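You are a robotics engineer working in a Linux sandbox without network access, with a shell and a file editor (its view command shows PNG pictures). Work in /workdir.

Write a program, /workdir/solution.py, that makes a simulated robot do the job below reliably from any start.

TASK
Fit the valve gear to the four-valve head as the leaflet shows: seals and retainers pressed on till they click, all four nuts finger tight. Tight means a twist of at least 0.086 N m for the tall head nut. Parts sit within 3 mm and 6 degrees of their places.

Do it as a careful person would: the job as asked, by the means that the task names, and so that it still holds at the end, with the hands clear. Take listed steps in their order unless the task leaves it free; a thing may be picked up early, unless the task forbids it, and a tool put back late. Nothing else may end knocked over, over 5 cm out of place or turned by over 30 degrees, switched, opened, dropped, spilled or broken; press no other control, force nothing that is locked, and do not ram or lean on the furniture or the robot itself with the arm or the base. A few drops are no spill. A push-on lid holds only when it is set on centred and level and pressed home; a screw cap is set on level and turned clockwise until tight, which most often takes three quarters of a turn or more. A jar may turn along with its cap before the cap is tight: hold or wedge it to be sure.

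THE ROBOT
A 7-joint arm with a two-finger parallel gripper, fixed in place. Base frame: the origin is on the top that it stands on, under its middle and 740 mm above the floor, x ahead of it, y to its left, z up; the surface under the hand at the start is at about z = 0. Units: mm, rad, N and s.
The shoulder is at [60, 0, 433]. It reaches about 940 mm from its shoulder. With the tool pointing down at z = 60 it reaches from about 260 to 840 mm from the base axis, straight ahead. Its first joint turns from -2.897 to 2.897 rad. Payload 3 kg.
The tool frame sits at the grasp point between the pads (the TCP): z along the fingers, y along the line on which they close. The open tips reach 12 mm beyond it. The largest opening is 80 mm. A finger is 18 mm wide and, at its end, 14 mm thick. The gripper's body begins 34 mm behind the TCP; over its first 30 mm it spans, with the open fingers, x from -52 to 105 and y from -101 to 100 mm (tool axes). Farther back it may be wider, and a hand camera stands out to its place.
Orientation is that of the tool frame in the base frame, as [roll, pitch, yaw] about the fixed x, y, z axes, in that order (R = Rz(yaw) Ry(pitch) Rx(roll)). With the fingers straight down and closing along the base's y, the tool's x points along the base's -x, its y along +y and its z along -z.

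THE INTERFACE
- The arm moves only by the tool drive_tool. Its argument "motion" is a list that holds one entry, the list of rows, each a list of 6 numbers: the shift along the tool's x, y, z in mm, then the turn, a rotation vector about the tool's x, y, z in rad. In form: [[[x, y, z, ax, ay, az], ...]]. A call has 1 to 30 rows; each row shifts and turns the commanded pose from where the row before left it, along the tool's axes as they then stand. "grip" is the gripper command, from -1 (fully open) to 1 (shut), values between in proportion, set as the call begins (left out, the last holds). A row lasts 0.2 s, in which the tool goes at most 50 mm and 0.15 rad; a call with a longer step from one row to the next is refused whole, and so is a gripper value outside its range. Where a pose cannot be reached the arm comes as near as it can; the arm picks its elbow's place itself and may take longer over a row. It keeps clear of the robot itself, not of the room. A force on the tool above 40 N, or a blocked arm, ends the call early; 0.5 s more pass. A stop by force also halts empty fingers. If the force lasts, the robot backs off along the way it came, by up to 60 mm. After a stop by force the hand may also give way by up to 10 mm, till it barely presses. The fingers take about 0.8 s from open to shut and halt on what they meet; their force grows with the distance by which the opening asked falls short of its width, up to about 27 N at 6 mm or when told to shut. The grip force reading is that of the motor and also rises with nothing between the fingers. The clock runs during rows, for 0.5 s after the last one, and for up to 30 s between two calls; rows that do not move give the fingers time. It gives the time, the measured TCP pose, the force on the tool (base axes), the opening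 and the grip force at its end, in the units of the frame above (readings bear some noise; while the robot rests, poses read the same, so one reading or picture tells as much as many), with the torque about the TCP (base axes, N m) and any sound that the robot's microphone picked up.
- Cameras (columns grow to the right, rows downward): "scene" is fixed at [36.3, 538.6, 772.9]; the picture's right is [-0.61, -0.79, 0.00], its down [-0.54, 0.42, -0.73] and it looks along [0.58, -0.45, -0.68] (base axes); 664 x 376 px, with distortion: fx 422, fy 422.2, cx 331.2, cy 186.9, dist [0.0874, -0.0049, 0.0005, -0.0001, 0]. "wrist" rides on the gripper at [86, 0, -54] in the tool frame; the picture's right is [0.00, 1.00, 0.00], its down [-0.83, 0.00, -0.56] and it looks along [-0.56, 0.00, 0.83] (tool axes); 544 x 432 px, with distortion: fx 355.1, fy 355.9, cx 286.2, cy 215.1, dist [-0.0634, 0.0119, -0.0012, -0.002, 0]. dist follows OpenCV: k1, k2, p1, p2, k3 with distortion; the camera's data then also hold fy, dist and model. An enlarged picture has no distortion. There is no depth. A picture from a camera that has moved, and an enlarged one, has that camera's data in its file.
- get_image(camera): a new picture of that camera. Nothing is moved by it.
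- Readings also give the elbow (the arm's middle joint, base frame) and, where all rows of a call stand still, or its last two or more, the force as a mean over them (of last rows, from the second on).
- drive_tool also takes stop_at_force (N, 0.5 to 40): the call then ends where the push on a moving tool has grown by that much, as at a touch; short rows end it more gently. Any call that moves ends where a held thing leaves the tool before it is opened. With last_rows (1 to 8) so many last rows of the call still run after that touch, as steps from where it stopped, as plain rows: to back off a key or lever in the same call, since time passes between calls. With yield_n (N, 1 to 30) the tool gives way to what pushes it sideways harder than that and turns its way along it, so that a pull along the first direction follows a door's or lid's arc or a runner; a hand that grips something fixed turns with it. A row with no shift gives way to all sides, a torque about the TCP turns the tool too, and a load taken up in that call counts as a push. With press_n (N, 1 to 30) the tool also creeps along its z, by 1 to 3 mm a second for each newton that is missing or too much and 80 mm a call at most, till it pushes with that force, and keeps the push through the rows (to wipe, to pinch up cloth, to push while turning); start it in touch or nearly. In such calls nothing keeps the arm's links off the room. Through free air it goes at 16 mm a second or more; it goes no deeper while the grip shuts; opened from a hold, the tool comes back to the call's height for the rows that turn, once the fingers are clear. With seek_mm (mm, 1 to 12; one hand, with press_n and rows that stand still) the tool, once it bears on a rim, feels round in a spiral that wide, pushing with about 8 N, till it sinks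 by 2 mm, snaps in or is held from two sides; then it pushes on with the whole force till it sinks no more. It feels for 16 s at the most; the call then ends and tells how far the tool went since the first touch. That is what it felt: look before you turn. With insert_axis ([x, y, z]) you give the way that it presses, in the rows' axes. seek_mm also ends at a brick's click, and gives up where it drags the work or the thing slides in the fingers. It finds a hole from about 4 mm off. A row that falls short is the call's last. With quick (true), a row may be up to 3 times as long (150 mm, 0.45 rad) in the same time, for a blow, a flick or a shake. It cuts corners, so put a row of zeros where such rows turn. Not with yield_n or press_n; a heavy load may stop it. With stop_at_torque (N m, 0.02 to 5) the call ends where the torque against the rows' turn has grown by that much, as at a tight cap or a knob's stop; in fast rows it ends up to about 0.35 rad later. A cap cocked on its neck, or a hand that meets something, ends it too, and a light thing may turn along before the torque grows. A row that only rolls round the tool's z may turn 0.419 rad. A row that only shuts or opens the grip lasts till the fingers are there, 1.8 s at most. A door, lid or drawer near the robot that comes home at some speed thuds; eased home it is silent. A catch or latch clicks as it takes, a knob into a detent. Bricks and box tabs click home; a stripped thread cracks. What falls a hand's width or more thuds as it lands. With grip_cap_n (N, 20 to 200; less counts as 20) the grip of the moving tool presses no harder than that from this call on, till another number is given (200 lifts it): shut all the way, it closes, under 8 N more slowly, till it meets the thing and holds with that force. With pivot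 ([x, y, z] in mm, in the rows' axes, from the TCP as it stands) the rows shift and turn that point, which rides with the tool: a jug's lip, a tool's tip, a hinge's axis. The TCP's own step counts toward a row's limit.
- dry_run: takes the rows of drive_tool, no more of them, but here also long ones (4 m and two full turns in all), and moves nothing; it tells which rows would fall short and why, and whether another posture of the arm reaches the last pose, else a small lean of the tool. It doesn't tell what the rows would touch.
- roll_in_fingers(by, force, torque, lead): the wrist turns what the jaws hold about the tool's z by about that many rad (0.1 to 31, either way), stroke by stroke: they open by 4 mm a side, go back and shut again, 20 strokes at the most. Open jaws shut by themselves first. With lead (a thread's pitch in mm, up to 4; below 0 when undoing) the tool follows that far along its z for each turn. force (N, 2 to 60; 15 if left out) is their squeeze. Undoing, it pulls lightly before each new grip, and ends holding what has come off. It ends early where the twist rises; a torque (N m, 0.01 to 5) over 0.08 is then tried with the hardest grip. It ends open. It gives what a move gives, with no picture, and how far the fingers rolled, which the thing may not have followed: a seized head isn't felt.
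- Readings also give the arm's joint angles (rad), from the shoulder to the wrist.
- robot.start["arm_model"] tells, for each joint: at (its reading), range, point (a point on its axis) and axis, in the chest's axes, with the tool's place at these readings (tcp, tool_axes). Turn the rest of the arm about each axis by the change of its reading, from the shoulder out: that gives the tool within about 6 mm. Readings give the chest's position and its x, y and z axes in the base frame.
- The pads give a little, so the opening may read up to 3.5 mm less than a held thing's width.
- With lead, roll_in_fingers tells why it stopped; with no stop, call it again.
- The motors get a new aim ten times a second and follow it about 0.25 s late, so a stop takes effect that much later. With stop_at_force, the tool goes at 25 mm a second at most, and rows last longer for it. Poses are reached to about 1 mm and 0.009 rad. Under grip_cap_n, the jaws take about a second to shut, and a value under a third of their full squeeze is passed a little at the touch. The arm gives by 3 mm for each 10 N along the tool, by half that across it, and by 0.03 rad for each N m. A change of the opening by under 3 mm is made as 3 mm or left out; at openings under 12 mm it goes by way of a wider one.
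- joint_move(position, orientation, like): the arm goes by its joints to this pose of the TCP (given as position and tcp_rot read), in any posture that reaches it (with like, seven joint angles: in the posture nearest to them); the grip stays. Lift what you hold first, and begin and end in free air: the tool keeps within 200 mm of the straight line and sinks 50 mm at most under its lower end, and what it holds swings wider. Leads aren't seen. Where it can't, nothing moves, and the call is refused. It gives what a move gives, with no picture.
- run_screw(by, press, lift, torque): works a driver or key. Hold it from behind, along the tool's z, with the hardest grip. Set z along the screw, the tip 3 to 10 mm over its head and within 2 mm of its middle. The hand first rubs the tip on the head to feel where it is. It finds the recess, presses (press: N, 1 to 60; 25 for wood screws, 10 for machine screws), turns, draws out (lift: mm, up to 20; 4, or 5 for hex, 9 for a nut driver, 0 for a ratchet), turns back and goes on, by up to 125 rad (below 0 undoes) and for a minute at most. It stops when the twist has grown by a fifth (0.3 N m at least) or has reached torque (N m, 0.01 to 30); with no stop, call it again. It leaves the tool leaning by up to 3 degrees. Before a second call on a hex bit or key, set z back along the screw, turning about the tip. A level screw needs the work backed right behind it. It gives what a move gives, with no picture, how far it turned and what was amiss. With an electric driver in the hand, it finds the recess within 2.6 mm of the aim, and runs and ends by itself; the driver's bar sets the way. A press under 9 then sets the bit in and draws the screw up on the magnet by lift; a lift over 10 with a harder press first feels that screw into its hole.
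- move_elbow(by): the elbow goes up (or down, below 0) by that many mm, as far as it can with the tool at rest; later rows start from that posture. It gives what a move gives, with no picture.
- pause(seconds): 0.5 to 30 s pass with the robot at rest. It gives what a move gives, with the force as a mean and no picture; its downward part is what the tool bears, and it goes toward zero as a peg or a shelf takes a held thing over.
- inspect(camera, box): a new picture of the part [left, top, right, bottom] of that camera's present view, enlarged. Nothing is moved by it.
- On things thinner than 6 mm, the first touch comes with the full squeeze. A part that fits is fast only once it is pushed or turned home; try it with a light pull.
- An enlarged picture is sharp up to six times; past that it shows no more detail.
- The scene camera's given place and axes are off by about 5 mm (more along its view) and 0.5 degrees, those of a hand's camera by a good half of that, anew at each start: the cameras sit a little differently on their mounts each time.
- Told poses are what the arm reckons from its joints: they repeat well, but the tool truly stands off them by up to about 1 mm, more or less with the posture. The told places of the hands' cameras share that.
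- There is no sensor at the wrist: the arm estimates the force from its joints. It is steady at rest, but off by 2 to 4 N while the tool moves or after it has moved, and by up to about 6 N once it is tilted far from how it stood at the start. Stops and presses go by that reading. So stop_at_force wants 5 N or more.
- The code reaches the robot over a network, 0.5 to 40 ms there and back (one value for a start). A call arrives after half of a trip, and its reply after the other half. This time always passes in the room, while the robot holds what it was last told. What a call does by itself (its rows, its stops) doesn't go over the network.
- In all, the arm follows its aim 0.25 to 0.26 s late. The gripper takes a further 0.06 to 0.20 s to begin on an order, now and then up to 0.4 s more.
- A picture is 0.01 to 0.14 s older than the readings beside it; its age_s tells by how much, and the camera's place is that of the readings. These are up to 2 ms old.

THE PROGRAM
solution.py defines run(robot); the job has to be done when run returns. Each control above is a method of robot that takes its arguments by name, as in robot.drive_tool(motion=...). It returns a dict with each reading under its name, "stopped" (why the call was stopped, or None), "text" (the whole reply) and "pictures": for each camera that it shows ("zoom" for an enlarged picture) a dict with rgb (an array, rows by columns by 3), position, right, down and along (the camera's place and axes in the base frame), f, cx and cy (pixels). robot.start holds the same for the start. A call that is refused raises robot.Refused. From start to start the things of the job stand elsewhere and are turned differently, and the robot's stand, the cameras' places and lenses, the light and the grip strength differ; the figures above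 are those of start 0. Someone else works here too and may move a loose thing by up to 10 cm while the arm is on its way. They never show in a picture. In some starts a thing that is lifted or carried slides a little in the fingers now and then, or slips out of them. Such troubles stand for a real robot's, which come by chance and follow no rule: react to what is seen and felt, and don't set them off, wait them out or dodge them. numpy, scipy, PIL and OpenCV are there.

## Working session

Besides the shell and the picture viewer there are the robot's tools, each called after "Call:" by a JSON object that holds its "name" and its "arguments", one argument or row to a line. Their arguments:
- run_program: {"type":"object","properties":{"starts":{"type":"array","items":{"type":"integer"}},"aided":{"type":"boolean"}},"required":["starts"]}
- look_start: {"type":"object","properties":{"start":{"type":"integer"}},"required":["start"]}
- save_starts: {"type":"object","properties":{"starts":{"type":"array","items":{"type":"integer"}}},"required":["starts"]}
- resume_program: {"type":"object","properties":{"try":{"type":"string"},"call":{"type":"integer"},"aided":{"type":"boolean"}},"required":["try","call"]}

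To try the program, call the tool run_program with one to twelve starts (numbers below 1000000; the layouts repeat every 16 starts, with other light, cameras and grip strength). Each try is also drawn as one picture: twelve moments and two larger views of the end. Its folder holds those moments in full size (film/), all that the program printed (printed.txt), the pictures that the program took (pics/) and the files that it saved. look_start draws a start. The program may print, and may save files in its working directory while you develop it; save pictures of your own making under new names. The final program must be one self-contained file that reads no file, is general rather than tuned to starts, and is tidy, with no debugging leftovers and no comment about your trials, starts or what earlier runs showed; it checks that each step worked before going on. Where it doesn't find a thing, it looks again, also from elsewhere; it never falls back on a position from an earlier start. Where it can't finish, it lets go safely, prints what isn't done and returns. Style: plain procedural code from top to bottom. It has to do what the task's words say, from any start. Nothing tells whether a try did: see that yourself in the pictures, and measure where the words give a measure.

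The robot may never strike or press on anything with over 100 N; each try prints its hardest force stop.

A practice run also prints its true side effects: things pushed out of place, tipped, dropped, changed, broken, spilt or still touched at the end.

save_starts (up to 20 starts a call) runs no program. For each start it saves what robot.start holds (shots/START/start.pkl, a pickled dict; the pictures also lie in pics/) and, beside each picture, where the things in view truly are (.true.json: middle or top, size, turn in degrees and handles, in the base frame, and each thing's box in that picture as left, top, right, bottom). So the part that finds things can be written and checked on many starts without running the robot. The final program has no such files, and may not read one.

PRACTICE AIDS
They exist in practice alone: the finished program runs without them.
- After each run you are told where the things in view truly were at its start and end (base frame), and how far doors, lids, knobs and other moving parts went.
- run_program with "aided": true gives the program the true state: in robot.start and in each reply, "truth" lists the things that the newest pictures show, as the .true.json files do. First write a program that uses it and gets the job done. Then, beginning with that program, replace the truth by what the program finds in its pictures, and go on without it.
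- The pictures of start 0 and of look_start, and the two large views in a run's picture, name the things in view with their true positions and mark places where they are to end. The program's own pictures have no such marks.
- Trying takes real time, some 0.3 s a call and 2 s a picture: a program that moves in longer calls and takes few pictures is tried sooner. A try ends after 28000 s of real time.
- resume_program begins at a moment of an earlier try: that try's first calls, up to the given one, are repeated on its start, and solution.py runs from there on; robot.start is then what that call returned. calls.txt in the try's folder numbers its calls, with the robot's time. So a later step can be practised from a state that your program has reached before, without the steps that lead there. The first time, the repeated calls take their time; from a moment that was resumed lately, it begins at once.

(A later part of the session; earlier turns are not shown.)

```bash
cd /workdir && cat src/30_robot.py src/40_scene.py
```

```text
# ---------------------------------------------------------------- the robot

def note(reply):
    """Keep the readings of a reply, and notice if the held part is gone."""
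    S['tool'] = pose(reply['position'], Rotation.from_euler('xyz', reply['tcp_rot']).as_matrix())
    S['joints'], S['gap'] = np.array(reply['joint angles'], float), reply['finger_gap']
    S['force'] = np.linalg.norm(reply['force'])
    S['clicked'] |= any(word in str(reply.get('heard')) for word in ('snap', 'click'))
    if reply['stopped'] or reply.get('heard'): brief(reply, '    !')  #D
    if S['held'] and S['gap'] < S['held']['empty']:
        S['lost'], S['held'] = (S['tool'] @ S['held']['G'])[:3, 3], None
        log('SLIP', 'since', round(reply['t'] - S['lifted'], 1), 'at', apply(inverse(S['head']), S['lost']))  #D
    S['t'] = reply['t']  #D
    return reply


def told_camera(picture):
    axes = np.c_[picture['right'], picture['down'], picture['along']]
    return pose(picture['position'], Rotation.from_matrix(axes).as_matrix())


def begin(robot):
    S.update(robot=robot, held=None, lost=None, clicked=False, things=[], fitted=[], used=[])
    start = note({'stopped': None, **robot.start})
    arm, chest = start['arm_model'], np.array(start['chest position'], float)
    S.update(aim=S['tool'], lens=start['pictures']['wrist'])
    S['mount'] = S['camera'] = inverse(S['tool']) @ told_camera(S['lens'])
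    S['arm'] = dict(at=np.array(arm['at']), range=np.array(arm['range']), point=np.array(arm['point']) + chest,
                    axis=unit(np.array(arm['axis'], float)), tcp=np.array(arm['tcp']) + chest,
                    R=Rotation.from_matrix(np.array(arm['tool_axes']).T).as_matrix())


def forward(Q):
    """For each set of joint angles: the tool's place and axes, and each joint's place and axis."""
    arm, Q = S['arm'], np.atleast_2d(Q)
    R, t, points, axes = np.tile(np.eye(3), (len(Q), 1, 1)), np.zeros((len(Q), 3)), [], []
    for j in range(7):
        points.append(R @ arm['point'][j] + t)
        axes.append(R @ arm['axis'][j])
        R = R @ twist(np.outer(Q[:, j] - arm['at'][j], arm['axis'][j]))
        t = points[-1] - R @ arm['point'][j]
    return R @ arm['tcp'] + t, R @ arm['R'], np.stack(points, 1), np.stack(axes, 1)


def postures(tools, Q=None, rounds=40):
    """Joint angles for each tool pose, and whether they reach it."""
    tools = np.reshape(tools, (-1, 4, 4))
    p, R = tools[:, :3, 3], tools[:, :3, :3]
    lo, hi = S['arm']['range'].T + [[0.08], [-0.08]]
    if Q is None:
        Q = np.tile([0, 0.5, 0, 2.1, 0, 0.7, 0], (len(p), 1))
        Q[:, 0] = np.arctan2(p[:, 1], p[:, 0] - 60)
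        Q[:, 6] = (Q[:, 0] - np.arctan2(-R[:, 0, 1], R[:, 1, 1]) + 1.25 * np.pi) % (2 * np.pi) - 1.25 * np.pi
    Q = np.clip(np.broadcast_to(Q, (len(p), 7)), lo, hi)
    for _ in range(rounds):
        t, T, points, axes = forward(Q)
        e = np.c_[(p - t) / 300, rotvec(R @ T.transpose(0, 2, 1))]
        J = np.concatenate([np.cross(axes, t[:, None] - points) / 300, axes], 2).transpose(0, 2, 1)
        J2 = J * (np.where((Q <= lo) | (Q >= hi), 0.05, 1) * [1, 1, 0.15, 1, 1, 1, 1])[:, None]
        J2 = J2.transpose(0, 2, 1)
        d = (J2 @ np.linalg.solve(J @ J2 + 3e-4 * np.eye(6), e[..., None]))[..., 0]
        Q = np.clip(Q + d / np.maximum(1, np.abs(d).max(1) / 0.35)[:, None], lo, hi)
    return Q, np.linalg.norm(e, axis=1) < 3e-3


def blend(A, B, share):
    return pose(A[:3, 3] + (B[:3, 3] - A[:3, 3]) * share, A[:3, :3] @ twist(rotvec(A[:3, :3].T @ B[:3, :3]) * share))


def drive(*goals, step=40.0, turn=0.14, gap=None, **options):
    """Move the tool straight through the goals. False if it was stopped."""
    way = [S['aim']]
    for goal in goals:
        start, n = way[-1], int(max(1, np.ceil(apart(way[-1], goal) / step), np.ceil(askew(way[-1], goal) / turn)))
        way += [blend(start, goal, k / n) for k in range(1, n + 1)]
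    moves = [inverse(A) @ B for A, B in zip(way, way[1:])]
    rows = [[float(v) for v in (*D[:3, 3], *rotvec(D[:3, :3]))] for D in moves]
    if gap is not None:
        options['grip'] = float(1 - np.clip(gap, 0, 80) / 40)
    for i in range(0, len(rows), 30):
        why = note(S['robot'].drive_tool(motion=[rows[i:i + 30]], **options))['stopped']
        if why:
            break
    S['aim'] = way[-1]
    if why and "row's line" in why:
        line = way[-1][:3, 3] - way[0][:3, 3]
        S['aim'] = blend(way[0], way[-1], (S['tool'] - way[0])[:3, 3] @ line / (line @ line + 1e-9))
    elif why or S['force'] < 4 and (apart(S['aim'], S['tool']) > 4 or askew(S['aim'], S['tool']) > 0.04):
        if not why: log('    resync', vec(inverse(S['aim']) @ S['tool']))  #D
        S['aim'] = S['tool']
    return not why


def settle(goal, **options):
    """Go to a pose exactly. The joints stick, so a miss is taken out by short nudges past the goal."""
    free = drive(goal, **options)
    for k in range(5):
        miss = (goal - S['tool'])[:3, 3]
        if not free or not 0.45 < np.linalg.norm(miss * (1, 1, 0.7)) < 4:
            break
        S['aim'] = blend(S['aim'], S['tool'], 0.25)
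        nudge = pose(0.4 * miss + unit(miss) * (0.4 + 0.1 * k)) @ goal
        free = drive(nudge, nudge, goal)
    return free


def jaws(gap):
    return drive(S['aim'], gap=gap)


def rise(height, step=15):
    """Go straight up, if the tool is lower than this."""
    return S['aim'][2, 3] >= height or drive(pose((*S['aim'][:2, 3], height), S['aim'][:3, :3]), step=step)


def swing(goal, joints):
    """Go to a pose by the joints, into the given posture."""
    orientation = Rotation.from_matrix(goal[:3, :3]).as_euler('xyz').tolist()
    try:
        why = note(S['robot'].joint_move(position=goal[:3, 3].tolist(), orientation=orientation, like=joints.tolist()))['stopped']
    except S['robot'].Refused:
        return False
    S['aim'] = S['tool'] if why else goal
    return not why


def hand_solids(gap):
    """The fingers and the hand's body, in the tool frame."""
    pad = [(-8.77, -5.4), (8.77, -5.4), (8.77, 9), (5.8, 12), (-5.8, 12), (-8.77, 9)]
    out = [block(-25, 25, -101, 101, -104, -34)]
    for s in (-1, 1):
        y = s * gap / 2
        out += [loft(*([(x, y + s * d, z) for x, z in pad] for d in (0, 14.3))),
                loft(*([(-10.5, y + s * a, z), (10.5, y + s * a, z), (10.5, y + s * b, z), (-10.5, y + s * b, z)]
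                       for a, b, z in ((8, 15, -5.4), (11.6, 26.3, -23)))),
                block(-10.5, 10.5, y + s * 11.6, y + s * 26.3, -34, -23)]
    return [piece[1:] for piece in out]


def pixel(point):
    """Where the hand camera's present view has this point, and its pixels per mm there."""
    lens, c = S['lens'], apply(inverse(S['tool'] @ S['camera']), point)
    xy = c[:2] / max(c[2], 1)
    r2 = min(xy @ xy, 1.5)
    xy = xy * (1 + lens['dist'][0] * r2 + lens['dist'][1] * r2 ** 2)
    return xy * (lens['f'], lens['fy']) + (lens['cx'], lens['cy']), lens['f'] / max(c[2], 1)


def enlarge(uv, zoom):
    """A picture of a part of the hand camera's view."""
    whole = np.array(S['lens']['rgb'].shape[1::-1], float)
    corner = np.clip(np.asarray(uv) - whole / zoom / 2, 0, whole - whole / zoom)
    reply = S['robot'].inspect(camera='wrist', box=[int(v) for v in (*corner, *(corner + whole / zoom))])
    picture = reply['pictures']['zoom']
    tool = told_camera(picture) @ inverse(S['mount'])
    return dict(rgb=picture['rgb'], f=picture['f'], c=np.array([picture['cx'], picture['cy']]), T=tool @ S['camera'],
                tool=tool, screens=placed(hand_solids(S['gap']), tool))


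def photo(point, span):
    """A picture that covers about this many mm around the point."""
    uv, scale = pixel(point)
    return enlarge(uv, np.clip(S['lens']['rgb'].shape[0] / (span * scale), 1.02, 6))


def calibrate():
    """Find where the hand camera truly sits, from its view of the open finger pads."""
    pics = [enlarge(pixel(apply(S['tool'], (0, s * 44, 0)))[0], 3.6) for s in (-1, 1)]
    pics = [{**pic, 'T': S['camera'], 'screens': []} for pic in pics]
    _, share, T = search(pads_model(80), [shift(z=z) for z in np.arange(-9, 10, 1.5)], pics, 12,
                         [1.5, 1, 0.7, 0.4, 0.25, 0.15, 0.15], keep=13, density=4, loose=(5, 5, 5, 0.02, 0.02, 0.02))
    if share > 0.6:
        S['camera'] = pose((-0.2, 0.15, 0.25), twist((-0.0011, -0.0012, -0.0025))) @ inverse(T) @ S['camera']
    return share > 0.6


def viewpoint(target, heading, tilt, distance):
    """The tool pose from which the camera looks at the target from that far."""
    T = facing(target, heading, tilt)
    return T @ pose(-S['camera'][:3, 3] - S['camera'][:3, 2] * distance)


# ---------------------------------------------------------------- finding the board, the head and the leaflet

def straightened(picture):
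    """A whole picture of a camera, without its lens's distortion."""
    K = np.array([[picture['f'], 0, picture['cx']], [0, picture['f'], picture['cy']], [0, 0, 1]])
    lens = K.copy()
    lens[1, 1] = picture['fy']
    return dict(rgb=cv2.undistort(picture['rgb'], lens, np.array(picture['dist']), None, K), f=picture['f'], c=K[:2, 2],
                T=told_camera(picture), screens=[])


def colours(pic, P):
    """The picture's log colours at a grid of points, and which of the points it shows."""
    uv, depth = project(pic, P.reshape(-1, 3))
    rgb = sample(pic['rgb'], np.clip(uv, -9, 9999).reshape(*P.shape[:2], 2))
    seen = np.all((uv > 0) & (uv < np.array(pic['rgb'].shape[1::-1]) - 1), 1) & (depth > 50)
    return np.log(rgb.astype(np.float32) + 8), seen.reshape(P.shape[:2]) & rgb.any(2)


def spot_board(pics):
    """The rough pose of the wooden board with the head's red plate in its middle, up to half a turn."""
    xs, ys = np.arange(-300, 1100, 5.0), np.arange(-1000, 1000, 5.0)
    P = np.dstack([*np.meshgrid(xs, ys), np.full((len(ys), len(xs)), 14.0)])
    wood, red, count = np.zeros((3, len(ys), len(xs)), np.float32)
    for pic in pics:
        L, seen = colours(pic, P)
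        if seen.any():
            L = cv2.GaussianBlur(L, (3, 3), 0)
            warm, yellow = ((d - np.median(d[seen])) for d in (L[..., 0] - L[..., 1], L[..., 1] - L[..., 2]))
            wood += seen * np.where((yellow > 0.12) & (warm > 0.03) & (warm < 0.35), 1, -0.5)
            red += seen * (warm > 0.25) * (yellow < 0.12)
            count += seen
    X, Y = np.meshgrid(*[np.arange(-90, 91) * 5.0] * 2)
    found = []
    for a in np.radians(np.arange(0, 180, 2.5)):
        u, v = np.abs(X * np.cos(a) + Y * np.sin(a)), np.abs(Y * np.cos(a) - X * np.sin(a))
        plate, board, border = (u < 90) & (v < 90), (u < 355) & (v < 143), (u < 385) & (v < 173)
        worth = sum(cv2.filter2D(m / np.maximum(count, 1), -1, k.astype(np.float32), borderType=cv2.BORDER_CONSTANT)
                    for m, k in ((wood, 2.0 * board - border - plate), (red, 3.0 * plate)))
        _, best, _, (i, j) = cv2.minMaxLoc(worth)
        found.append((best, shift(xs[i], ys[j], HEAD_LIFT) @ spin('z', a)))
    return max(found, key=lambda c: c[0])[1]


def match_head(rough, pic):
    """The head's pose, turned so that x points to its dark port, or None."""
    _, share, T = search(MODELS['head'], [rough @ spin('z', a) for a in (-0.08, 0, 0.08)], [pic], 45,
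                         [2, 1.5, 1, 0.6, 0.4, 0.3], keep=3, density=1.5, loose=(20, 20, 0.3, 0.001, 0.001, 0.2))
    port = np.array([[(x, y, 44 + np.sqrt(15 ** 2 - y ** 2)) for x in (66, 67.5, 69)] for y in range(-8, 9, 2)])
    dark, bright = (np.median(colours(pic, apply(T, port * (s, 1, 1)))[0]) for s in (1, -1))
    if share < 0.55 or abs(bright - dark) < 0.2:
        return None
    return T if dark < bright else T @ spin('z', np.pi)


def match_leaflet(pics):
    """The leaflet's pose behind the board, or None."""
    M, fits = MODELS['leaflet'], []
    guesses = [S['board'] @ shift(x, 220) @ spin('z', a) for x in (-120, 0, 120) for a in np.arange(-0.35, 0.36, 0.05)]
    for pic in pics:
        T = search(M, guesses, [pic], 90, [8, 6, 4], keep=4, density=0.35, loose=(30, 30, 0.01, 1e-4, 1e-4, 0.1))[2]
        for d in (-8, -4, 0, 4, 8):
            fits.append(fit(M, T @ shift(y=d), pics, [6, 4, 2, 1], (20, 20, 0.01, 1e-4, 1e-4, 0.05)))
    found, total, T = max(((*agreement(M, T, pics, 1.0), T) for T in fits), key=lambda c: c[0] - 0.3 * c[1])
    return T if found > 0.35 * total + 50 else None
```

```bash
cd /workdir && cat src/45_ways.py src/50_parts.py
```

```text
# ---------------------------------------------------------------- keeping clear

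def shapes(kind, T):
    return placed(MODELS[kind]['solids'], T)


def fixtures():
    """The solids of all that stands higher than the board and stays where it is."""
    out = STAND + shapes('head', S['head']) + placed(RIM, S['head']) + shapes('leaflet', S['leaflet'])
    return out + [solid for kind, seat in S['fitted'] for solid in shapes(kind, S['head'] @ seat)]


def obstacles(but=None):
    loose = [solid for thing in S['things'] if thing is not but for solid in shapes(thing['kind'], thing['T'])]
    return fixtures() + shapes('board', S['board']) + loose


def relief(solids, centre, half, cell, wider, higher):
    """A height map of the table with the solids on it, each made wider and higher by a margin."""
    n = int(half / cell)
    corner = np.asarray(centre[:2]) - n * cell
    heights = np.full((2 * n + 1,) * 2, higher, np.float32)
    for planes, corners in solids:
        lo = np.maximum((corners.min(0)[:2] - 1.5 * wider - corner) / cell, 0).astype(int)
        hi = np.minimum((corners.max(0)[:2] + 1.5 * wider - corner) / cell + 2, 2 * n + 1).astype(int)
        if np.all(hi > lo):
            nx, ny, nz, d = planes.T
            x, y = (corner[k] + cell * np.arange(lo[k], hi[k]) for k in (0, 1))
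            room = d + wider * np.hypot(nx, ny) + higher * np.abs(nz) - x[:, None, None] * nx - y[:, None] * ny
            up = nz > -1e-4
            top, bottom = (room[..., up] / np.maximum(nz[up], 1e-4)).min(2), (room[..., ~up] / nz[~up]).max(2)
            patch = heights[lo[0]:hi[0], lo[1]:hi[1]]
            np.maximum(patch, np.where(top > bottom, top, -99), out=patch, casting='unsafe')
    return heights, corner, cell


def above(chart, P):
    heights, corner, cell = chart
    i = np.clip((P[..., :2] - corner) / cell + 0.5, 0, len(heights) - 1).astype(np.int16)
    return P[..., 2] - heights[i[..., 0], i[..., 1]]


def headroom(chart, tools, points):
    """How high each tool pose keeps these points of the tool over a height map."""
    chunks = [tools[i:i + 100] for i in range(0, len(tools), 100)]
    return np.concatenate([above(chart, points @ T[:, :3, :3].transpose(0, 2, 1) + T[:, None, :3, 3]).min(1) for T in chunks] + [[]])


def surface(solids, spacing):
    """Points all over the solids' surfaces."""
    out = []
    for planes, corners in solids:
        axes = [np.linspace(a, b, int((b - a) / spacing) + 2) for a, b in zip(corners.min(0), corners.max(0))]
        grid = np.stack(np.meshgrid(*axes), -1).reshape(-1, 3)
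        depth = (grid @ planes[:, :3].T - planes[:, 3]).max(1)
        out += [grid[(depth < 1e-6) & (depth > -0.6 * spacing)], corners]
    return np.concatenate(out)


def hand_points(gap, spacing):
    """The fingers, the hand's body, its camera and the wrist as points in the tool frame."""
    camera = [(25, -46), (74, -60), (100, -47), (115, -70), (92, -89), (25, -89)]
    bulk = [block(-24, 24, -104, 104, -50, -32), block(-34, 34, -104, 104, -108, -50), block(-55, -24, -20, 20, -88, -44.5),
            loft(*([(x, y, z) for x, z in camera[1:5]] for y in (-18, 18))), block(24, 90, -18, 18, -92, -58),
            block(-52, 52, -90, 52, -150, -108)]
    return np.r_[surface(hand_solids(gap)[1:], spacing), surface([piece[1:] for piece in bulk], 4 + 1.5 * spacing)]


def reachable(tools):
    """Joint angles for the tool poses, and a price for each: low for an easy posture, endless where there is none."""
    Q, ok = postures(tools)
    _, _, joints, _ = forward(Q)
    arm = np.stack([joints[:, 6], joints[:, 5]] + [joints[:, 5] * k + joints[:, 3] * (1 - k) for k in (0.8, 0.6, 0.4)], 1)
    ok &= above(relief(shapes('leaflet', S['leaflet']) + STAND[:1], (300, 0), 1000, 20, 70, 70), arm).min(1) > 0
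    lo, hi = S['arm']['range'].T
    room = np.minimum(Q - lo, hi - Q)
    room[:, 3] = np.minimum(room[:, 3], Q[:, 3] - 0.62)
    price = (np.maximum(0.45 - room, 0) ** 2).sum(1) * 8 + 0.3 * np.abs(Q[:, 2]) + 0.1 * np.abs(Q[:, 4])
    return Q, np.where(ok & (room[:, 3] > 0), price, np.inf)


def travel(goal, gap=None):
    """Go to a pose, or to the nearest height above it, hopping over whatever is in the way. A part is carried low."""
    Q = postures(goal)[0][0]
    steps = int(max(np.abs(Q - S['joints']).max() / 0.08, apart(goal, S['aim']) / 20)) + 2
    share = np.linspace(0, 1, steps)[:, None]
    p, R, _, _ = forward(S['joints'] + share * (Q - S['joints']))
    p += (1 - share) * (S['aim'][:3, 3] - p[0]) + share * (goal[:3, 3] - p[-1])
    p[:, 2:] = (1 - share) * p[0, 2] + share * p[-1, 2]
    points, held = hand_points(80 if gap else S['gap'], 7), S['held']
    if held:
        points = np.r_[points, surface(shapes(held['kind'], held['G']), 7)]
        p[1:-1, 2] = min(p[0, 2], p[-1, 2])
    way = np.array([S['aim']] + [pose(*step) for step in zip(p[1:-1], R[1:-1])] + [goal])
    heights, corner, cell = relief(obstacles(), (p[0] + p[-1]) / 2, apart(way[0], goal) + 300, 4, 12, 10)
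    need = p[:, 2] + np.maximum(-headroom((np.maximum(heights, 52), corner, cell), way, points), 0)
    steps_off = np.abs(np.arange(steps) - np.arange(steps)[:, None])
    way[:, 2, 3] = (need - 25 * np.maximum(steps_off - (need > p[:, 2]), 0)).max(1)
    if not (rise(way[0, 2, 3], 25) and drive(*way[1:], gap=gap)) or S['held'] is not held:
        return False
    short = apart(S['tool'], way[-1]) > 5 or askew(S['tool'], way[-1]) > 0.04
    if short or not held and way[-1, 2, 3] > 120 and np.abs(Q - S['joints']).max() > 0.6:
        log('    swing', short, S['joints'], Q)  #D
        over = shift(z=max(250 - way[-1, 2, 3], 0) * short) @ way[-1]
        if not (rise(over[2, 3]) and swing(over, postures(over, Q)[0][0]) and drive(way[-1])):
            return False
    S['aim'] = blend(S['aim'], S['tool'], 0.25)
    return S['held'] is held and apart(S['tool'], way[-1]) < 5 and askew(S['tool'], way[-1]) < 0.04


def vantage(target, distance, unlike=(0, 0, -1), by=0.0, headings=None):
    """An easy tool pose from which the camera has a free view of the target, so far off the given direction."""
    headings = np.radians(np.arange(0, 360, 15)) if headings is None else headings
    options = [(h, t, k) for h in headings for t in (-0.25, 0, 0.2, 0.4, 0.59, 0.8) for k in (1, 1.35)]
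    tools = np.array([viewpoint(target, h, t, distance * k) for h, t, k in options])
    cameras, solids = tools @ S['camera'], fixtures()
    Q, price = reachable(tools)
    price += [3 * abs(angle(C[:3, 2], unlike) - by) + 3 * (k - 1) for C, (_, _, k) in zip(cameras, options)]
    price += 0.25 * np.abs(Q - S['joints']).max(1)
    price[headroom(relief(obstacles(), target, 500, 4, 15, 15), tools, hand_points(80, 7)) < 0] = np.inf
    around = np.asarray(target) + level(circle(12, n=6), 0)
    for i in np.argsort(price)[:60]:
        price[i] += hidden(around, cameras[i, :3, 3], [s for s in solids if (s[0][:, :3] @ target - s[0][:, 3]).max() > 14]).sum()
    return tools[price.argmin()] if np.isfinite(price.min()) else None


def view(target, distance, **wishes):
    """Bring the camera to where it sees the target."""
    goal = vantage(target, distance, **wishes)
    return goal is not None and travel(goal, None if S['held'] else 80)


# ---------------------------------------------------------------- finding the loose parts

COUNT = dict(seal=4, spring=4, retainer=4, camshaft=1, dowel=2, carrier=1, nut=4)
SMALL = dict(seal=(6, 6.5), spring=(17, 11.5), retainer=(6, 11), dowel=(8, 6), nut=(8, 6.5))  # half height, radius
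TINTS = dict(seal=(-0.68, 0.08), spring=(-0.3, -0.52), retainer=(0.03, 0.4), nut=(-0.15, -0.28), dowel=(-0.08, -0.1))
SURE = dict(seal=0.52, spring=0.55, retainer=0.52, camshaft=0.45, dowel=0.48, carrier=0.5, nut=0.58)  # share of edges
FINE = [1, 0.7, 0.5, 0.3, 0.2, 0.2]


def cover(pic, solids, margin):
    """The mask of the picture that the solids take up, widened by so many pixels."""
    mask = np.zeros(pic['rgb'].shape[:2], np.uint8)
    for _, corners in solids:
        uv, depth = project(pic, corners)
        if depth.min() > 5:
            cv2.fillConvexPoly(mask, cv2.convexHull(np.clip(uv, -9000, 9000).astype(np.int32)), 1)
    return cv2.dilate(mask, np.ones((2 * margin + 1,) * 2, np.uint8)) > 0


def on_table(point):
    x, y, _ = apply(inverse(S['board']), point)
    return abs(x) < 560 and -240 < y < 340


def ground(P):
    """The height of the table, the board, the head's plate or the head's floor under each point."""
    x, y, _ = apply(inverse(S['board']), P).T
    return np.select([(abs(x) < 56) & (abs(y) < 68), (abs(x) < 87) & (abs(y) < 79), (abs(x) < 350) & (abs(y + 10) < 140)],
                     [FLOOR_TOP, PLATE_TOP, BOARD_TOP], 0.0)


def screened(pic, but=None):
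    """The picture, with all that is known to block its view."""
    pic['screens'] += obstacles(but)
    return pic


def spots(pic, size, least):
    """Places at which something of about this radius stands out from the ground: how clearly, where, and its tint."""
    scale = pic['f'] / (pic['T'][2, 3] - BOARD_TOP)
    rgb = cv2.GaussianBlur(pic['rgb'], (0, 0), 0.8 * scale)
    L = np.log(rgb.astype(np.float32) + 8)
    d = L - np.log(cv2.medianBlur(rgb, 2 * int((14 + 1.5 * size) * scale) + 1).astype(np.float32) + 8)
    odd = np.sqrt(4 * (np.diff(d) ** 2).sum(2) + d.mean(2) ** 2)
    odd[cover(pic, fixtures(), 2) | cover(pic, pic['screens'], int(12 * scale))] = 0
    strength, weight, mean = (cv2.GaussianBlur(a, (0, 0), size * scale / 2) for a in (odd, odd ** 2, L * odd[..., None] ** 2))
    peaks = np.argwhere((strength > least) & (strength == cv2.dilate(strength, np.ones((int(2 * size * scale) | 1,) * 2))))
    out = []
    for v, u in peaks:
        around = sample(strength, (circle(3 * size * scale) + (u, v))[None])[0]
        clear = strength[v, u] - 0.8 * np.minimum(around[:16], around[16:]).max()
        point = at_height(pic, (u, v), BOARD_TOP + size / 2)[0]
        if clear > least and on_table(point) and min(u, v, odd.shape[1] - u, odd.shape[0] - v) > 8:
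            out.append((clear, point, -np.diff(mean[v, u] / weight[v, u] - S['wood'])))
    return out


def attitudes(kind):
    """Groups of ways in which a part may rest (standing, lying, leaning), each way with the height of its origin."""
    if kind == 'camshaft':
        return [[(spin('z', a) @ spin('x', b), 17 + 40 * abs(b)) for a in np.arange(0, 6.28, 0.1309) for b in (0, -0.2, 0.2)]]
    if kind == 'carrier':
        return [[(spin('z', a), 0) for a in np.arange(0, 3.14, 0.1122)]]
    (half, radius), ended = SMALL[kind], kind in ('seal', 'retainer', 'nut')
    groups = []
    for tilts in ([0] + [180] * ended, [90], [30, 60] + [125, 155] * ended):
        groups.append([])
        for tilt in np.radians(tilts):
            count = max(int(21 * np.sin(tilt)), 3 if kind == 'nut' else 1)
            groups[-1] += [(spin('z', 2 * np.pi * k / count + 0.35 * k * (count == 3)) @ spin('y', tilt) @ spin('z', np.pi / 6),
                            np.hypot(half * np.cos(tilt), radius * np.sin(tilt))) for k in range(count)]
    return groups


def levels(pic, uv, spread):
    """The heights at which something seen at this pixel may rest; those in between are for leaning on an edge."""
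    heights = (0, 6, BOARD_TOP, 17, PLATE_TOP, FLOOR_TOP)
    under = [ground(at_height(pic, uv, z + 8) + level(circle(spread, n=8), 0)) for z in heights]
    return [z for z, g in zip(heights, under) if g.min() <= z <= g.max()] or [BOARD_TOP]


def corners_of(kind, T=np.eye(4)):
    return apply(T, np.concatenate([corners for _, corners in MODELS[kind]['solids']]))


def blue(pic, point):
    """Where the picture has the springs' colour, with the gaps between the coils closed."""
    if 'blue' not in pic:
        scale = pic['f'] / project(pic, point)[1][0]
        L = np.log(cv2.GaussianBlur(pic['rgb'].astype(np.float32), (0, 0), 0.15 * scale) + 8) - S['wood']
        mask = np.clip((L[..., 2] - L[..., 0] - 0.45) * 700, 0, 160).astype(np.uint8)
        disc = cv2.getStructuringElement(cv2.MORPH_ELLIPSE, (int(9 * scale) | 1,) * 2)
        rgb = cv2.cvtColor(cv2.morphologyEx(mask, cv2.MORPH_CLOSE, disc) + 60, cv2.COLOR_GRAY2RGB)
        pic['blue'] = {'rgb': rgb, **{key: pic[key] for key in ('f', 'c', 'T', 'screens')}}
    return pic['blue']


def rested(kind, T, pics):
    """The pose squared up with the ground, if the part stands or lies flat on it."""
    half, radius = SMALL[kind]
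    axis = T[:3, 2]
    flat = abs(axis[2]) < 0.7
    aim = unit(axis * (1, 1, 0)) if flat else np.array([0, 0, np.sign(axis[2])])
    height = ground(T[:3, 3]) + (radius if flat else half)
    if angle(axis, aim) > (0.35 if kind == 'spring' else 0.25) or abs(height - T[2, 3]) > 3.5:
        return T
    p = at_height(pics[-1], project(pics[-1], T[:3, 3])[0], height)[0]
    return refined(kind, pose(p, twist(unit(np.cross(axis, aim)) * angle(axis, aim)) @ T[:3, :3]), pics)


def refined(kind, T, pics):
    """The pose shifted and turned over the ground to where it fits the pictures best."""
    freedom = (2, 2, 0.02, 1e-4, 1e-4, 0.1)
    if kind == 'spring' and abs(T[2, 2]) < 0.95:
        return fit(MODELS['coil'], T, [blue(pic, T[:3, 3]) for pic in pics], [1.5, 1, 1], freedom)
    return search(MODELS[kind], [T], pics, 4 if kind == 'spring' else 0.5, FINE, 1, 3, loose=freedom)[2]


def support(kind, T, pics):
    """The share of a part's edges that the pictures confirm at this pose; none if something else takes up its place."""
    if any((planes[:, :3] @ middle(kind, T) - planes[:, 3]).max() < 2 for planes, _ in pics[0]['screens']):
        return 0.0
    if kind == 'spring':
        found, total = agreement(MODELS['coil'], T, [blue(pic, T[:3, 3]) for pic in pics], 1.0)
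    else:
        found, total = agreement(MODELS[kind], T, pics, 0.2 if kind in SMALL else 0.4)
    return found / max(total, (70 if kind in SMALL else 300) * len(pics))


def settled(kind, guesses, pics, radius):
    """The best pose near one of the guesses, with its worth: more if it rests on the ground in an ordinary way."""
    depth = 3 if len(pics) > 1 else 0.3
    if kind == 'spring':
        masks = [blue(pic, guesses[0][:3, 3]) for pic in pics]
        worth, _, T = search(MODELS['coil'], guesses, masks, radius, [3, 2, 1.5, 1, 1], 4, 1.2, loose=(3, 3, depth, 0.1, 0.1, 0.15))
    elif kind in SMALL:
        worth, _, T = search(MODELS[kind], guesses, pics, radius, [1.5] + FINE, 4, 3, loose=(3, 3, depth, 0.15, 0.15, 0.15))
    else:
        worth, _, T = search(MODELS['shaft' if kind == 'camshaft' else kind], guesses, pics, radius,
                             [3, 2, 1.5, 1, 0.7, 0.5, 0.4], 6, 1, loose=(9, 9, 3, 0.15, 0.15, 0.15))
    T = rested(kind, T, pics) if kind in SMALL else T
    corners = corners_of(kind, T)
    if kind in SMALL and 0.01 < abs(T[2, 2]) < 0.9999 and not (kind == 'retainer' and -0.75 < T[2, 2] < -0.5):
        worth -= 8 if np.ptp(ground(1.2 * corners - 0.2 * T[:3, 3])) else 20
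    return worth - 2 * np.clip(abs((corners[:, 2] - ground(corners)).min()) - 1.5, 0, 8), T


def identify(kind, point, pics, radius):
    """The pose of a part of this kind near the point: its worth, the confirmed share of its edges and the pose."""
    uv = project(pics[0], point)[0]
    found = [settled(kind, [pose(at_height(pics[0], uv, z + height)[0]) @ R for R, height in group], pics, radius)
             for z in levels(pics[0], uv, 14 if kind in SMALL else 25) for group in attitudes(kind)]
    worth, T = max(found, key=lambda c: c[0])
    if kind in SMALL and 0.3 < support(kind, T, pics) < 0.72:
        nearby = [T @ pose(R=twist((*w, 0))) for r in (0.15, 0.3) for w in circle(r, n=8)]
        worth, T = max((worth, T), settled(kind, nearby, pics, 4), key=lambda c: c[0])
    if kind == 'camshaft':
        T = rolled(T, pics)[2]
    return worth, support(kind, T, pics), T


def rolled(T, pics):
    """The camshaft's pose with the turn about its axis that the lobes show."""
    M, rolls = MODELS['camshaft'], [T @ spin('y', a) for a in np.arange(0, 6.28, 0.1745)]
    rolls.sort(key=lambda U: np.dot(agreement(M, U, pics, 0.5), (-1, 0.4)))
    return search(M, rolls[:4], pics, 1, [1, 0.7, 0.5, 0.4], loose=(9, 9, 3, 0.15, 0.15, 0.15))


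def add(kind, T, share=1.0):
    S['things'].append(dict(kind=kind, T=T, share=share, tries=0, failed=[]))
    return S['things'][-1]


def forget(thing):
    S['things'] = [other for other in S['things'] if other is not thing]


def loose(kind):
    return [thing for thing in S['things'] if thing['kind'] == kind]


def missing(kind):
    return COUNT[kind] - sum(k == kind for k, _ in S['fitted']) - len(loose(kind))


def middle(kind, T):
    return apply(T, (0, 0, 20 * (kind == 'carrier')))


def claimed(point, eye, margin):
    """Whether a known part lies on the line of sight to this point."""
    solids = [(planes, corners + margin * unit(corners - corners.mean(0)))
              for thing in S['things'] for planes, corners in shapes(thing['kind'], thing['T'])]
    return hidden((point + unit(point - eye) * 30)[None], eye, solids, -margin)[0]


def large_part(kind, wide, guesses):
    """Look for the camshaft or the carrier in a wide picture, and make sure of it in an enlarged one."""
    M = MODELS['shaft' if kind == 'camshaft' else kind]
    known = [solid for thing in S['things'] for solid in shapes(thing['kind'], thing['T'])]
    bare = dict(rgb=wide['rgb'], f=wide['f'], c=wide['c'], T=wide['T'], screens=[],
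                blank=cover(wide, fixtures() + known + wide['screens'], 3))
    h, w = wide['rgb'].shape[:2]
    places = at_height(wide, [(w * a, h * b) for a in (0.3, 0.7) for b in (0.28, 0.72)], 10)
    turns = attitudes(kind)[0][::3 if kind == 'camshaft' else 1]
    ranked = [slide(M, pose(p + (0, 0, height)) @ R, bare, 130, 0.8) for p in places for R, height in turns]
    tried = []
    for worth, T in sorted(ranked, key=lambda c: -c[0])[:60]:
        point = middle(kind, T)
        if len(tried) == guesses or not on_table(point) or any(np.linalg.norm(point - p) < 45 for p in tried):
            continue
        if worth > (-0.11 if kind == 'camshaft' else -0.03) * outline(M, T, bare)[3].sum():
            tried.append(point)
            pic = screened(photo(point, 170))
            _, share, T = identify(kind, T[:3, 3], [pic], 25)
            save('big_%s_%d' % (kind, share * 100), pic, [(MODELS[kind], T)]); log('  big', kind, round(worth), round(share, 2), vec(T))  #D
            if share > SURE[kind] and len(showing(MODELS[kind], T, pic)) > 350:
                return add(kind, T, share)


def scan(centre, least):
    """From where the camera is, find the parts around a point that aren't known yet."""
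    wide = photo(centre, 9999)
    save('wide', wide)  #D
    for kind in ('carrier', 'camshaft'):
        if missing(kind):
            large_part(kind, wide, 3)
    size, found = np.array(S['lens']['rgb'].shape[1::-1]), []
    for corner in ((0, 0), (1, 0), (0, 1), (1, 1)):
        found += spots(enlarge(size * corner, 1.9), 7, least)
    seen = []
    for clear, point, tint in sorted(found, key=lambda c: -c[0]):
        off = {kind: np.linalg.norm(tint - TINTS[kind]) for kind in SMALL}
        kinds = [kind for kind in SMALL if missing(kind) > 0 and off[kind] < min(0.35, min(off.values()) + 0.16)]
        if kinds and all(np.linalg.norm(point - p) > 11 for p in seen) and not claimed(point, wide['T'][:3, 3], 4):
            seen.append(point)
            pic = screened(photo(point, 60))
            (worth, share, T), kind = max(((identify(kind, point, [pic], 14), kind) for kind in kinds), key=lambda c: c[0][0])
            save('%s_%d' % (kind, share * 100), pic, [(MODELS[kind], T)]); log('  spot', round(clear, 2), tint, kind, round(worth), round(share, 2), T[:3, 3], round(np.degrees(angle(T[:3, 2], (0, 0, 1)))))  #D
            if share > SURE[kind] and worth > (0 if kind == 'spring' else 12):
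                add(kind, T, share)


def survey(kinds, thorough=0):
    """Look over the bench till all parts of these kinds are known; each more thorough round looks from other places."""
    places = [[(0, 10), (250, 10), (-250, 10)], [(x, y) for y in (-90, 130) for x in (110, -110, 360, -360)],
              [(x, y) for y in (0, 170, -150) for x in (0, 200, -200, 400, -400)]][thorough]
    for x, y in places:
        centre = apply(S['board'], (x, y, BOARD_TOP))
        if any(missing(kind) > 0 for kind in kinds):
            if view(centre, 440 - 70 * thorough, headings=bearing(S['board']) + np.arange(8) * np.pi / 4):
                scan(centre, 0.22 - 0.05 * thorough)
    return all(missing(kind) <= 0 for kind in kinds)


def find_bench():
    """Find the board with its head and the leaflet behind it, and calibrate the hand camera."""
    pics, calibrated, head = [straightened(S['robot'].start['pictures']['scene'])], False, None
    S['leaflet'] = shift(z=-999)
    rise(370, 40)
    for k in range(8):
        S['board'] = S['head'] = spot_board(pics) if head is None else head
        target = apply(S['head'], (0, 0, 70))
        if not view(target, 440, headings=None if k == 0 else np.radians([k * 135 + d for d in (-20, 0, 20)])):
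            continue
        calibrated = calibrated or calibrate()
        head = match_head(S['head'], photo(target, 290))
        pics.append(photo(target, 9999))
        log('bench', calibrated, head is not None and vec(head), vec(inverse(S['mount']) @ S['camera'])); save('bench', pics[-1])  #D
        if head is not None:
            S['head'], S['board'] = head, pose((*head[:2, 3], 0)) @ spin('z', bearing(head))
            leaflet = match_leaflet(pics[-1:])
            log('leaflet', leaflet is not None and vec(inverse(head) @ leaflet))  #D
            if calibrated and leaflet is not None:
                wood = np.dstack([*np.meshgrid(np.r_[-250:-100:5, 100:250:5], np.arange(-110, 120, 5)), np.full((46, 60), 12)])
                L, seen = colours(pics[-1], apply(S['board'], wood))
                S['leaflet'], S['wood'] = leaflet, np.median(L[seen], 0)
                return True
    return False
```

```bash
cd /workdir && cat src/60_grasp.py
```

```text
# ---------------------------------------------------------------- taking parts and setting them down

# For fitting: the height of the finger tips over the part's origin, the width there, and the headings in the part's frame.
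# The camshaft is held between its gear and the flange next to it, so that the fingers stay clear of the valves.
ROUND = range(0, 360, 10)
GRIPS = dict(seal=(-3.5, 13, ROUND), spring=(3, 23, ROUND), retainer=(2.2, 13, ROUND), dowel=(3, 12, ROUND),
             nut=(-2, 13, range(0, 360, 60)), camshaft=(11.7, 26.8, (0, 180)), carrier=(30.5, 17.1, (90, 270)))
TILTS = np.radians([-32, -25, -20, -15, -10, -5, 0, 5, 10, 15, 20, 25, 30, 35, 40, 45, 50])


def clasp(point, heading, tilt, x, z):
    """The tool in a part's frame, holding it so that this point of it is at x, z between the pads."""
    return facing(point, np.radians(heading), np.radians(tilt)) @ shift(-x, 0, -z)


def fitting_grips(kind, rolls=range(-24, 25, 6)):
    tips, width, headings = GRIPS[kind]
    if kind == 'camshaft':
        return [(clasp((0, -45.6, 0), h, t, 0, 12 + tips), width) for h in headings for t in rolls]
    return [(clasp((0, 0, tips), h, 0, 0, 12), width) for h in headings]


def turning_grips(kind, T):
    """Square grips by which a part can be moved to a better place or turned over."""
    if kind == 'camshaft':
        return fitting_grips(kind, range(0, 360, 5))
    if kind == 'carrier':
        return [(clasp((0, 0, 34), h, t, 0, z), width) for h, width in ((90, 17.1), (270, 17.1), (0, 55.4), (180, 55.4))
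                for t in range(-50, 51, 10) for z in (7, 9)]
    half, radius = SMALL[kind]
    up, out = T[2, :3], []
    F = spin('z', np.arctan2(up[1], up[0]) if np.hypot(*up[:2]) > 0.05 else 0) @ shift(z=-1.25 * (kind == 'retainer'))
    across, endwise = (F, 2 * radius + 1.5 * (kind == 'nut'), range(0, 360, 15)), (F @ spin('x', np.pi / 2), 2 * half, (0, 180))
    offsets = [shift(-x, 0, -z) for x in (-4, -2, 0, 2, 4) for z in (5, 7, 9)]
    for E, width, headings in (across, endwise):
        for H in (E @ clasp((0, 0, 0), h, t, 0, 0) for h in headings for t in range(0, 360, 5)):
            if up @ H[:3, 2] < -0.62 and abs(up @ H[:3, 1]) < 0.45:
                out += [(H @ offset, width) for offset in offsets]
    return out


def freeing_grips(kind, T):
    """Grips from any side and with less room to spare, for a part that has to be got out of a tight place."""
    if kind not in SMALL:
        centre, rolls, width = ((0, 0, 0), np.radians(range(0, 360, 10)), 26) if kind == 'camshaft' else ((0, 0, 34), [0], 14)
        return [(spin('y', a) @ clasp(centre, h, t, 0, z), width)
                for a in rolls for h in (90, 270) for t in range(-50, 51, 5) for z in (4, 7, 10)]
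    corners, out = corners_of(kind), []
    offsets = [shift(-x, 0, -z) for x in (-5.5, -3, 0, 3, 5.5) for z in (6, 8, 10)]
    for tool in (facing(T[:3, 3], h, t) for h in np.radians(range(0, 360, 10)) for t in np.radians(range(-50, 51, 10))):
        for H in (inverse(T) @ tool @ spin('x', lean) for lean in (-0.4, -0.2, 0, 0.2, 0.4)):
            extent = corners @ H[:3, 1]
            H, width = H @ shift(y=(extent.max() + extent.min()) / 2), np.round(np.ptp(extent)) - 3
            out += [(H @ offset, width) for offset in offsets]
    return out


def opening(width):
    return min(width + 8, 80)


def rate(thing, grips, price):
    """The price of each grip, with what it takes to reach it and how near it comes to other things."""
    T = thing['T']
    tools, widths = T @ np.array([H for H, _ in grips]), np.array([width for _, width in grips])
    price = np.where(tools[:, 2, 2] < -0.62, price + 6 * tools[:, 2, 1] ** 2, np.inf)
    for failed in thing['failed']:
        price += 3.0 * (np.sum(tools[:, :3, :3] * failed[:3, :3], (1, 2)) > 2.9)
    others, own = obstacles(thing), relief(shapes(thing['kind'], T), T[:3, 3], 260, 1, 0.3, 0)[0]
    for margin, spacing, fine in ((0.6, 30, np.inf), (0.6, 2.5, np.inf), (2, 2.5, 2.0), (4, 2.5, 0.8), (7, 2.5, 0.3)):
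        heights, corner, cell = relief(others, T[:3, 3], 260, 1, margin, 1.0)
        chart = np.maximum(heights, own), corner, cell
        for width in set(widths[np.isfinite(price)]):
            i = np.flatnonzero(np.isfinite(price) & (widths == width))
            price[i[headroom(chart, tools[i], hand_points(opening(width), spacing)) <= 0]] += fine
        i = np.flatnonzero(np.isfinite(price))
        if spacing == 30 and len(i):
            _, first, same = np.unique(tools[i, :3, :3].reshape(-1, 9).round(2), axis=0, return_index=True, return_inverse=True)
            reach, over = (reachable(shift(z=z) @ tools[i[first]])[1] for z in (0, 45))
            price[i] += (reach + 0.3 * np.minimum(over, 5))[same.ravel()]
        elif len(i):
            price[price > price.min() + 3.1] = np.inf
    return price


def outcomes(kind, grips):
    """For each grip the best way to set the part down: how much remains to be done then, and the tool's tilt."""
    G = inverse(np.array([H for H, _ in grips]))
    corners, hand, left = corners_of(kind)[::3], hand_points(30, 30), []
    for tilt in TILTS:
        up = facing((0, 0, 0), 0, tilt)[2]
        row = up @ G
        drop = (row[:, :3] @ corners.T).min(1) + row[:, 3] - (hand @ up[:3]).min() + 1
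        lean = np.degrees(np.arccos(np.clip(row[:, 2], -1, 1)))
        if kind in ('spring', 'dowel'):
            lean = np.minimum(lean, 180 - lean)
        if kind == 'camshaft':
            todo = lean / 40 + (row[:, 1] / 0.1) ** 2
        else:
            rests = ((0, 35, 0), (129, 12, 4), (180, 15, 7)) if kind == 'retainer' else ((0, 14, 0), (90, 12, 4), (180, 14, 7))
            todo = np.min([more + ((lean - at) / within) ** 2 for at, within, more in rests], 0)
        left.append(todo + (np.maximum(drop, 0) / 2.5) ** 2 + 0.3 * tilt ** 2)
    return np.min(left, 0), TILTS[np.argmin(left, 0)]


def approach(kind, seat, G):
    """Of the tool poses that hold the part in its seat with room for the fingers, the easiest: its price and the pose."""
    turns = (0,) if kind == 'camshaft' else (0, np.pi)
    if kind in SMALL:
        heading = dict(dowel=15, nut=78 if seat[0, 3] * seat[1, 3] > 0 else -18).get(kind, 90)
        turns = np.radians((heading, heading + 180)) - np.arctan2(-G[0, 1], -G[0, 0])
    tools = np.array([S['head'] @ seat @ spin('z', a) @ inverse(G) for a in turns])
    price = reachable(shift(z=30) @ tools)[1] + (kind == 'nut') * np.minimum(reachable(tools @ spin('z', 1.1))[1], 99)
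    return price.min(), tools[price.argmin()]


def plan(thing, seat):
    """How to take a part: straight to its seat if it can be, else to a free place where it will stand better."""
    kind, T = thing['kind'], thing['T']
    if kind in ('spring', 'dowel') and T[2, 2] < 0:
        T = thing['T'] = T @ spin('x', np.pi)
    grips = fitting_grips(kind)
    price = np.full(len(grips), np.inf if seat is None else 0.0)
    if kind == 'camshaft' and seat is not None:
        price += [approach(kind, seat, inverse(H))[0] + 3 * (1 + H[2, 2]) for H, _ in grips]
    price = rate(thing, grips, price)
    H, width = grips[price.argmin()]
    way = dict(price=price.min(), H=H, width=width, direct=True, tilt=0.0)
    for source, surcharge, worth_trying in ((turning_grips, 4, 4), (freeing_grips, 7, 11)):
        if way['price'] > worth_trying:
            grips = source(kind, T)
            left, tilts = outcomes(kind, grips)
            x, z = inverse(np.array([H for H, _ in grips]))[:, [0, 2], 3].T
            widths = np.array([width for _, width in grips])
            extra = 0.01 * x ** 2 + 0.05 * z + 0.3 * (widths - widths.min()) * (source is freeing_grips)
            price = rate(thing, grips, surcharge + left + (extra if kind in SMALL else 0.5 * (widths > 50)))
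            i = price.argmin()
            if price[i] < way['price']:
                way = dict(price=price[i], H=grips[i][0], width=widths[i], direct=False, tilt=tilts[i])
    return way


def closeup(thing, radius):
    kind = thing['kind']
    span = 2 * radius + (30 if kind == 'spring' else 20 if kind in SMALL else 115)
    return screened(photo(middle(kind, thing['T']), span), thing)


def examine(thing):
    """Look closely at a part from above. False if it isn't there."""
    kind, radius = thing['kind'], 25 if thing['tries'] else 14
    if not view(middle(kind, thing['T']), 170 if kind in SMALL else 240, by=0.15):
        return False
    thing['pic'] = closeup(thing, radius)
    worth, share, T = identify(kind, thing['T'][:3, 3], [thing['pic']], radius)
    save('ex_%s_%d' % (kind, share * 100), thing['pic'], [(MODELS[kind], T)]); log('  examine', kind, round(worth), round(share, 2), T[:3, 3], T[:3, 3] - thing['T'][:3, 3], round(np.degrees(angle(T[:3, 2], (0, 0, 1)))))  #D
    if share > SURE[kind]:
        thing['T'] = T
    return share > SURE[kind]


def alike(kind, T, near):
    """Of the poses that look the same as T, the nearest to the given one."""
    count = dict(camshaft=1, carrier=2, nut=6).get(kind, 360)
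    flips = [np.eye(4)] + [spin('x', np.pi)] * (kind in ('spring', 'dowel'))
    turns = twist(np.outer(np.arange(count) * 2 * np.pi / count, (0, 0, 1)))
    options = np.concatenate([(T @ F)[:3, :3] @ turns for F in flips])
    return pose(T[:3, 3], options[np.sum(options * near[:3, :3], (1, 2)).argmax()])


def aim_at(thing, seat):
    """Plan a grip and check the part's place from just above it. The plan comes back, or None."""
    kind, way = thing['kind'], plan(thing, seat)
    for _ in range(3):
        log('  plan', round(way['price'], 2), 'width', way['width'], 'tool z', (thing['T'] @ way['H'])[:3, 2], 'G', inverse(way['H'])[:3, 3], 'direct' if way['direct'] else 'set %d' % np.degrees(way['tilt']))  #D
        tool, thing['blocked'] = thing['T'] @ way['H'], not np.isfinite(way['price'])
        if thing['blocked'] or not travel(shift(z=28) @ tool, opening(way['width'])):
            return None
        pics = [closeup(thing, 10), thing['pic']]
        T = fit(MODELS[kind], identify(kind, thing['T'][:3, 3], pics, 6)[2], pics[:1], FINE, (2, 2, 0.01, 1e-4, 1e-4, 0.05))
        share = np.divide(*agreement(MODELS[kind], T, pics[:1], 0.25))
        save('hov_%s_%d' % (kind, share * 100), pics[0], [(MODELS[kind], T)]); log('  hover', round(share, 2), T[:3, 3] - thing['T'][:3, 3], round(np.degrees(angle(T[:3, 2], (0, 0, 1)))))  #D
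        if share < SURE[kind] - 0.05:
            return None
        thing['T'] = alike(kind, T, thing['T'])
        if apart(thing['T'] @ way['H'], tool) < 2 and askew(thing['T'] @ way['H'], tool) < 0.06:
            return way
        way = plan(thing, seat)
    return None


def take(thing, seat):
    """Pick a part up. False if it isn't in the hand afterwards."""
    way = aim_at(thing, seat)
    if way is None:
        return False
    kind, goal = thing['kind'], thing['T'] @ way['H']
    drive(shift(z=20) @ goal)
    settle(goal, step=5, stop_at_force=10)
    G, squeeze = inverse(way['H']), 5 if kind == 'seal' else 0
    G[[0, 2], 3] = (inverse(S['tool']) @ thing['T'])[[0, 2], 3]
    log('  miss', vec(inverse(goal) @ S['tool']))  #D
    if apart(S['tool'], goal) < 2.5:
        jaws(squeeze)
        log('  gap', S['gap'], 'of', way['width']); S['lifted'] = S['t']  #D
        if max(way['width'] - 7, squeeze + 2) < S['gap'] < way['width'] + 5:
            forget(thing)
            S['held'] = {**thing, **way, 'G': G, 'empty': squeeze + 1.5}
            rise(goal[2, 3] + 14, 4)
            return S['held'] is not None
        jaws(opening(way['width']))
    rise(goal[2, 3] + 35)
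    return False


def free_place(held):
    """A tool pose that sets the held part down on a clear part of the board, where it is easy to take again."""
    kind, G, head, here = held['kind'], held['G'], S['head'][:2, 3], S['tool'][:2, 3]
    big, level_tool = kind not in SMALL, facing((0, 0, 0), 0, held['tilt'])
    corners = np.concatenate([corners for _, corners in shapes(kind, G)])
    height = -min(apply(level_tool, corners)[:, 2].min(), apply(level_tool, hand_points(30, 30))[:, 2].min() - 1)
    places = np.array([(x, y, BOARD_TOP) for x in range(-300, 301, 15) for y in range(-110, 96, 15)], float)
    edge = np.minimum(349 - np.abs(places[:, 0]), 139 - np.abs(places[:, 1] + 10))
    places = apply(S['board'], places)
    heights, corner, cell = relief(obstacles(), head, 420, 3, 1, 0)
    room = cv2.distanceTransform((heights < BOARD_TOP + 2).astype(np.uint8), cv2.DIST_L2, 5) * cell
    room = -above((room, corner, cell), places * (1, 1, 0))
    price = np.maximum((100 if big else 65) - np.minimum(room, edge + 15), 0) / 12
    price += (np.maximum(np.abs(np.hypot(places[:, 0] - 60, places[:, 1]) - 480) - 90, 0) / 70) ** 2
    price += (np.linalg.norm(places[:, :2] - here, axis=1) + np.linalg.norm(places[:, :2] - head, axis=1)) / 400
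    price += 2.0 * ((places[:, :2] - head) @ (here - head) < -1500)
    price += [sum(1.5 * (np.linalg.norm(p - q) < 50) for q in S['used']) for p in places]
    chosen = []
    for i in np.argsort(price):
        if room[i] > (66 if big else 24) and edge[i] > (60 if big else 20) and len(chosen) < 20:
            chosen += [i] * all(np.linalg.norm(places[i] - places[j]) > 25 for j in chosen)
    if not chosen:
        return None
    turns = [spin('z', a) @ level_tool for a in np.radians(np.arange(0, 360, 15))]
    tools = np.array([pose(places[i] + (*-(R @ G)[:2, 3], height)) @ R for i in chosen for R in turns])
    Q, ease = reachable(tools)
    price = np.repeat(price[chosen], len(turns)) + ease + 0.2 * np.abs(Q - S['joints']).max(1)
    chart, hand = relief(obstacles(), head, 600, 2, 6, 0.5), hand_points(opening(held['width']), 5)
    price[headroom(chart, tools, hand) < 0] = np.inf
    again = []
    for T in tools @ G:
        axis = np.arctan2(T[1, 2], T[0, 2])
        if big:
            again.append([shift(z=35) @ pose(T[:3, 3]) @ spin('z', bearing(T)) @ H for H, _ in fitting_grips(kind, (0,))])
        else:
            tilts = (0.85, -0.55) if abs(T[2, 2]) < 0.8 else (0, 0)
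            again.append([facing(T[:3, 3] + (0, 0, 15), axis + k * np.pi, tilt) for k, tilt in enumerate(tilts)])
    again = np.reshape(again, (-1, 4, 4))
    price += np.minimum(reachable(again)[1] + 3 * (headroom(chart, again, hand) < 0), 4).reshape(-1, 2).min(1)
    return tools[price.argmin()] if np.isfinite(price.min()) else None


def let_go(gap):
    S['held'] = None
    jaws(gap)


def set_down():
    """Put the held part on a free place and let go of it. The part comes back as a loose thing, or None if it was lost."""
    held = S['held']
    for _ in range(3):
        goal = free_place(held)
        log('  place', goal is not None and vec(inverse(S['head']) @ goal @ held['G']))  #D
        if goal is not None and travel(shift(z=15) @ goal) or not S['held']:
            break
        S['used'].append((S['tool'] if goal is None else goal @ held['G'])[:3, 3])
    else:
        goal = None
    if not S['held']:
        return None
    if goal is None:
        drive(pose((*S['aim'][:2, 3], 15), S['aim'][:3, :3]), step=3, stop_at_force=8)
    else:
        drive(shift(z=9) @ goal)
        drive(shift(z=-1) @ goal, step=2.5, stop_at_force=8)
    thing = add(held['kind'], S['tool'] @ held['G'])
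    thing['tries'], S['lost'] = held['tries'] + 1, None
    S['used'].append(thing['T'][:3, 3])
    let_go(opening(held['width']))
    rise(S['aim'][2, 3] + 35, 10)
    return thing
```

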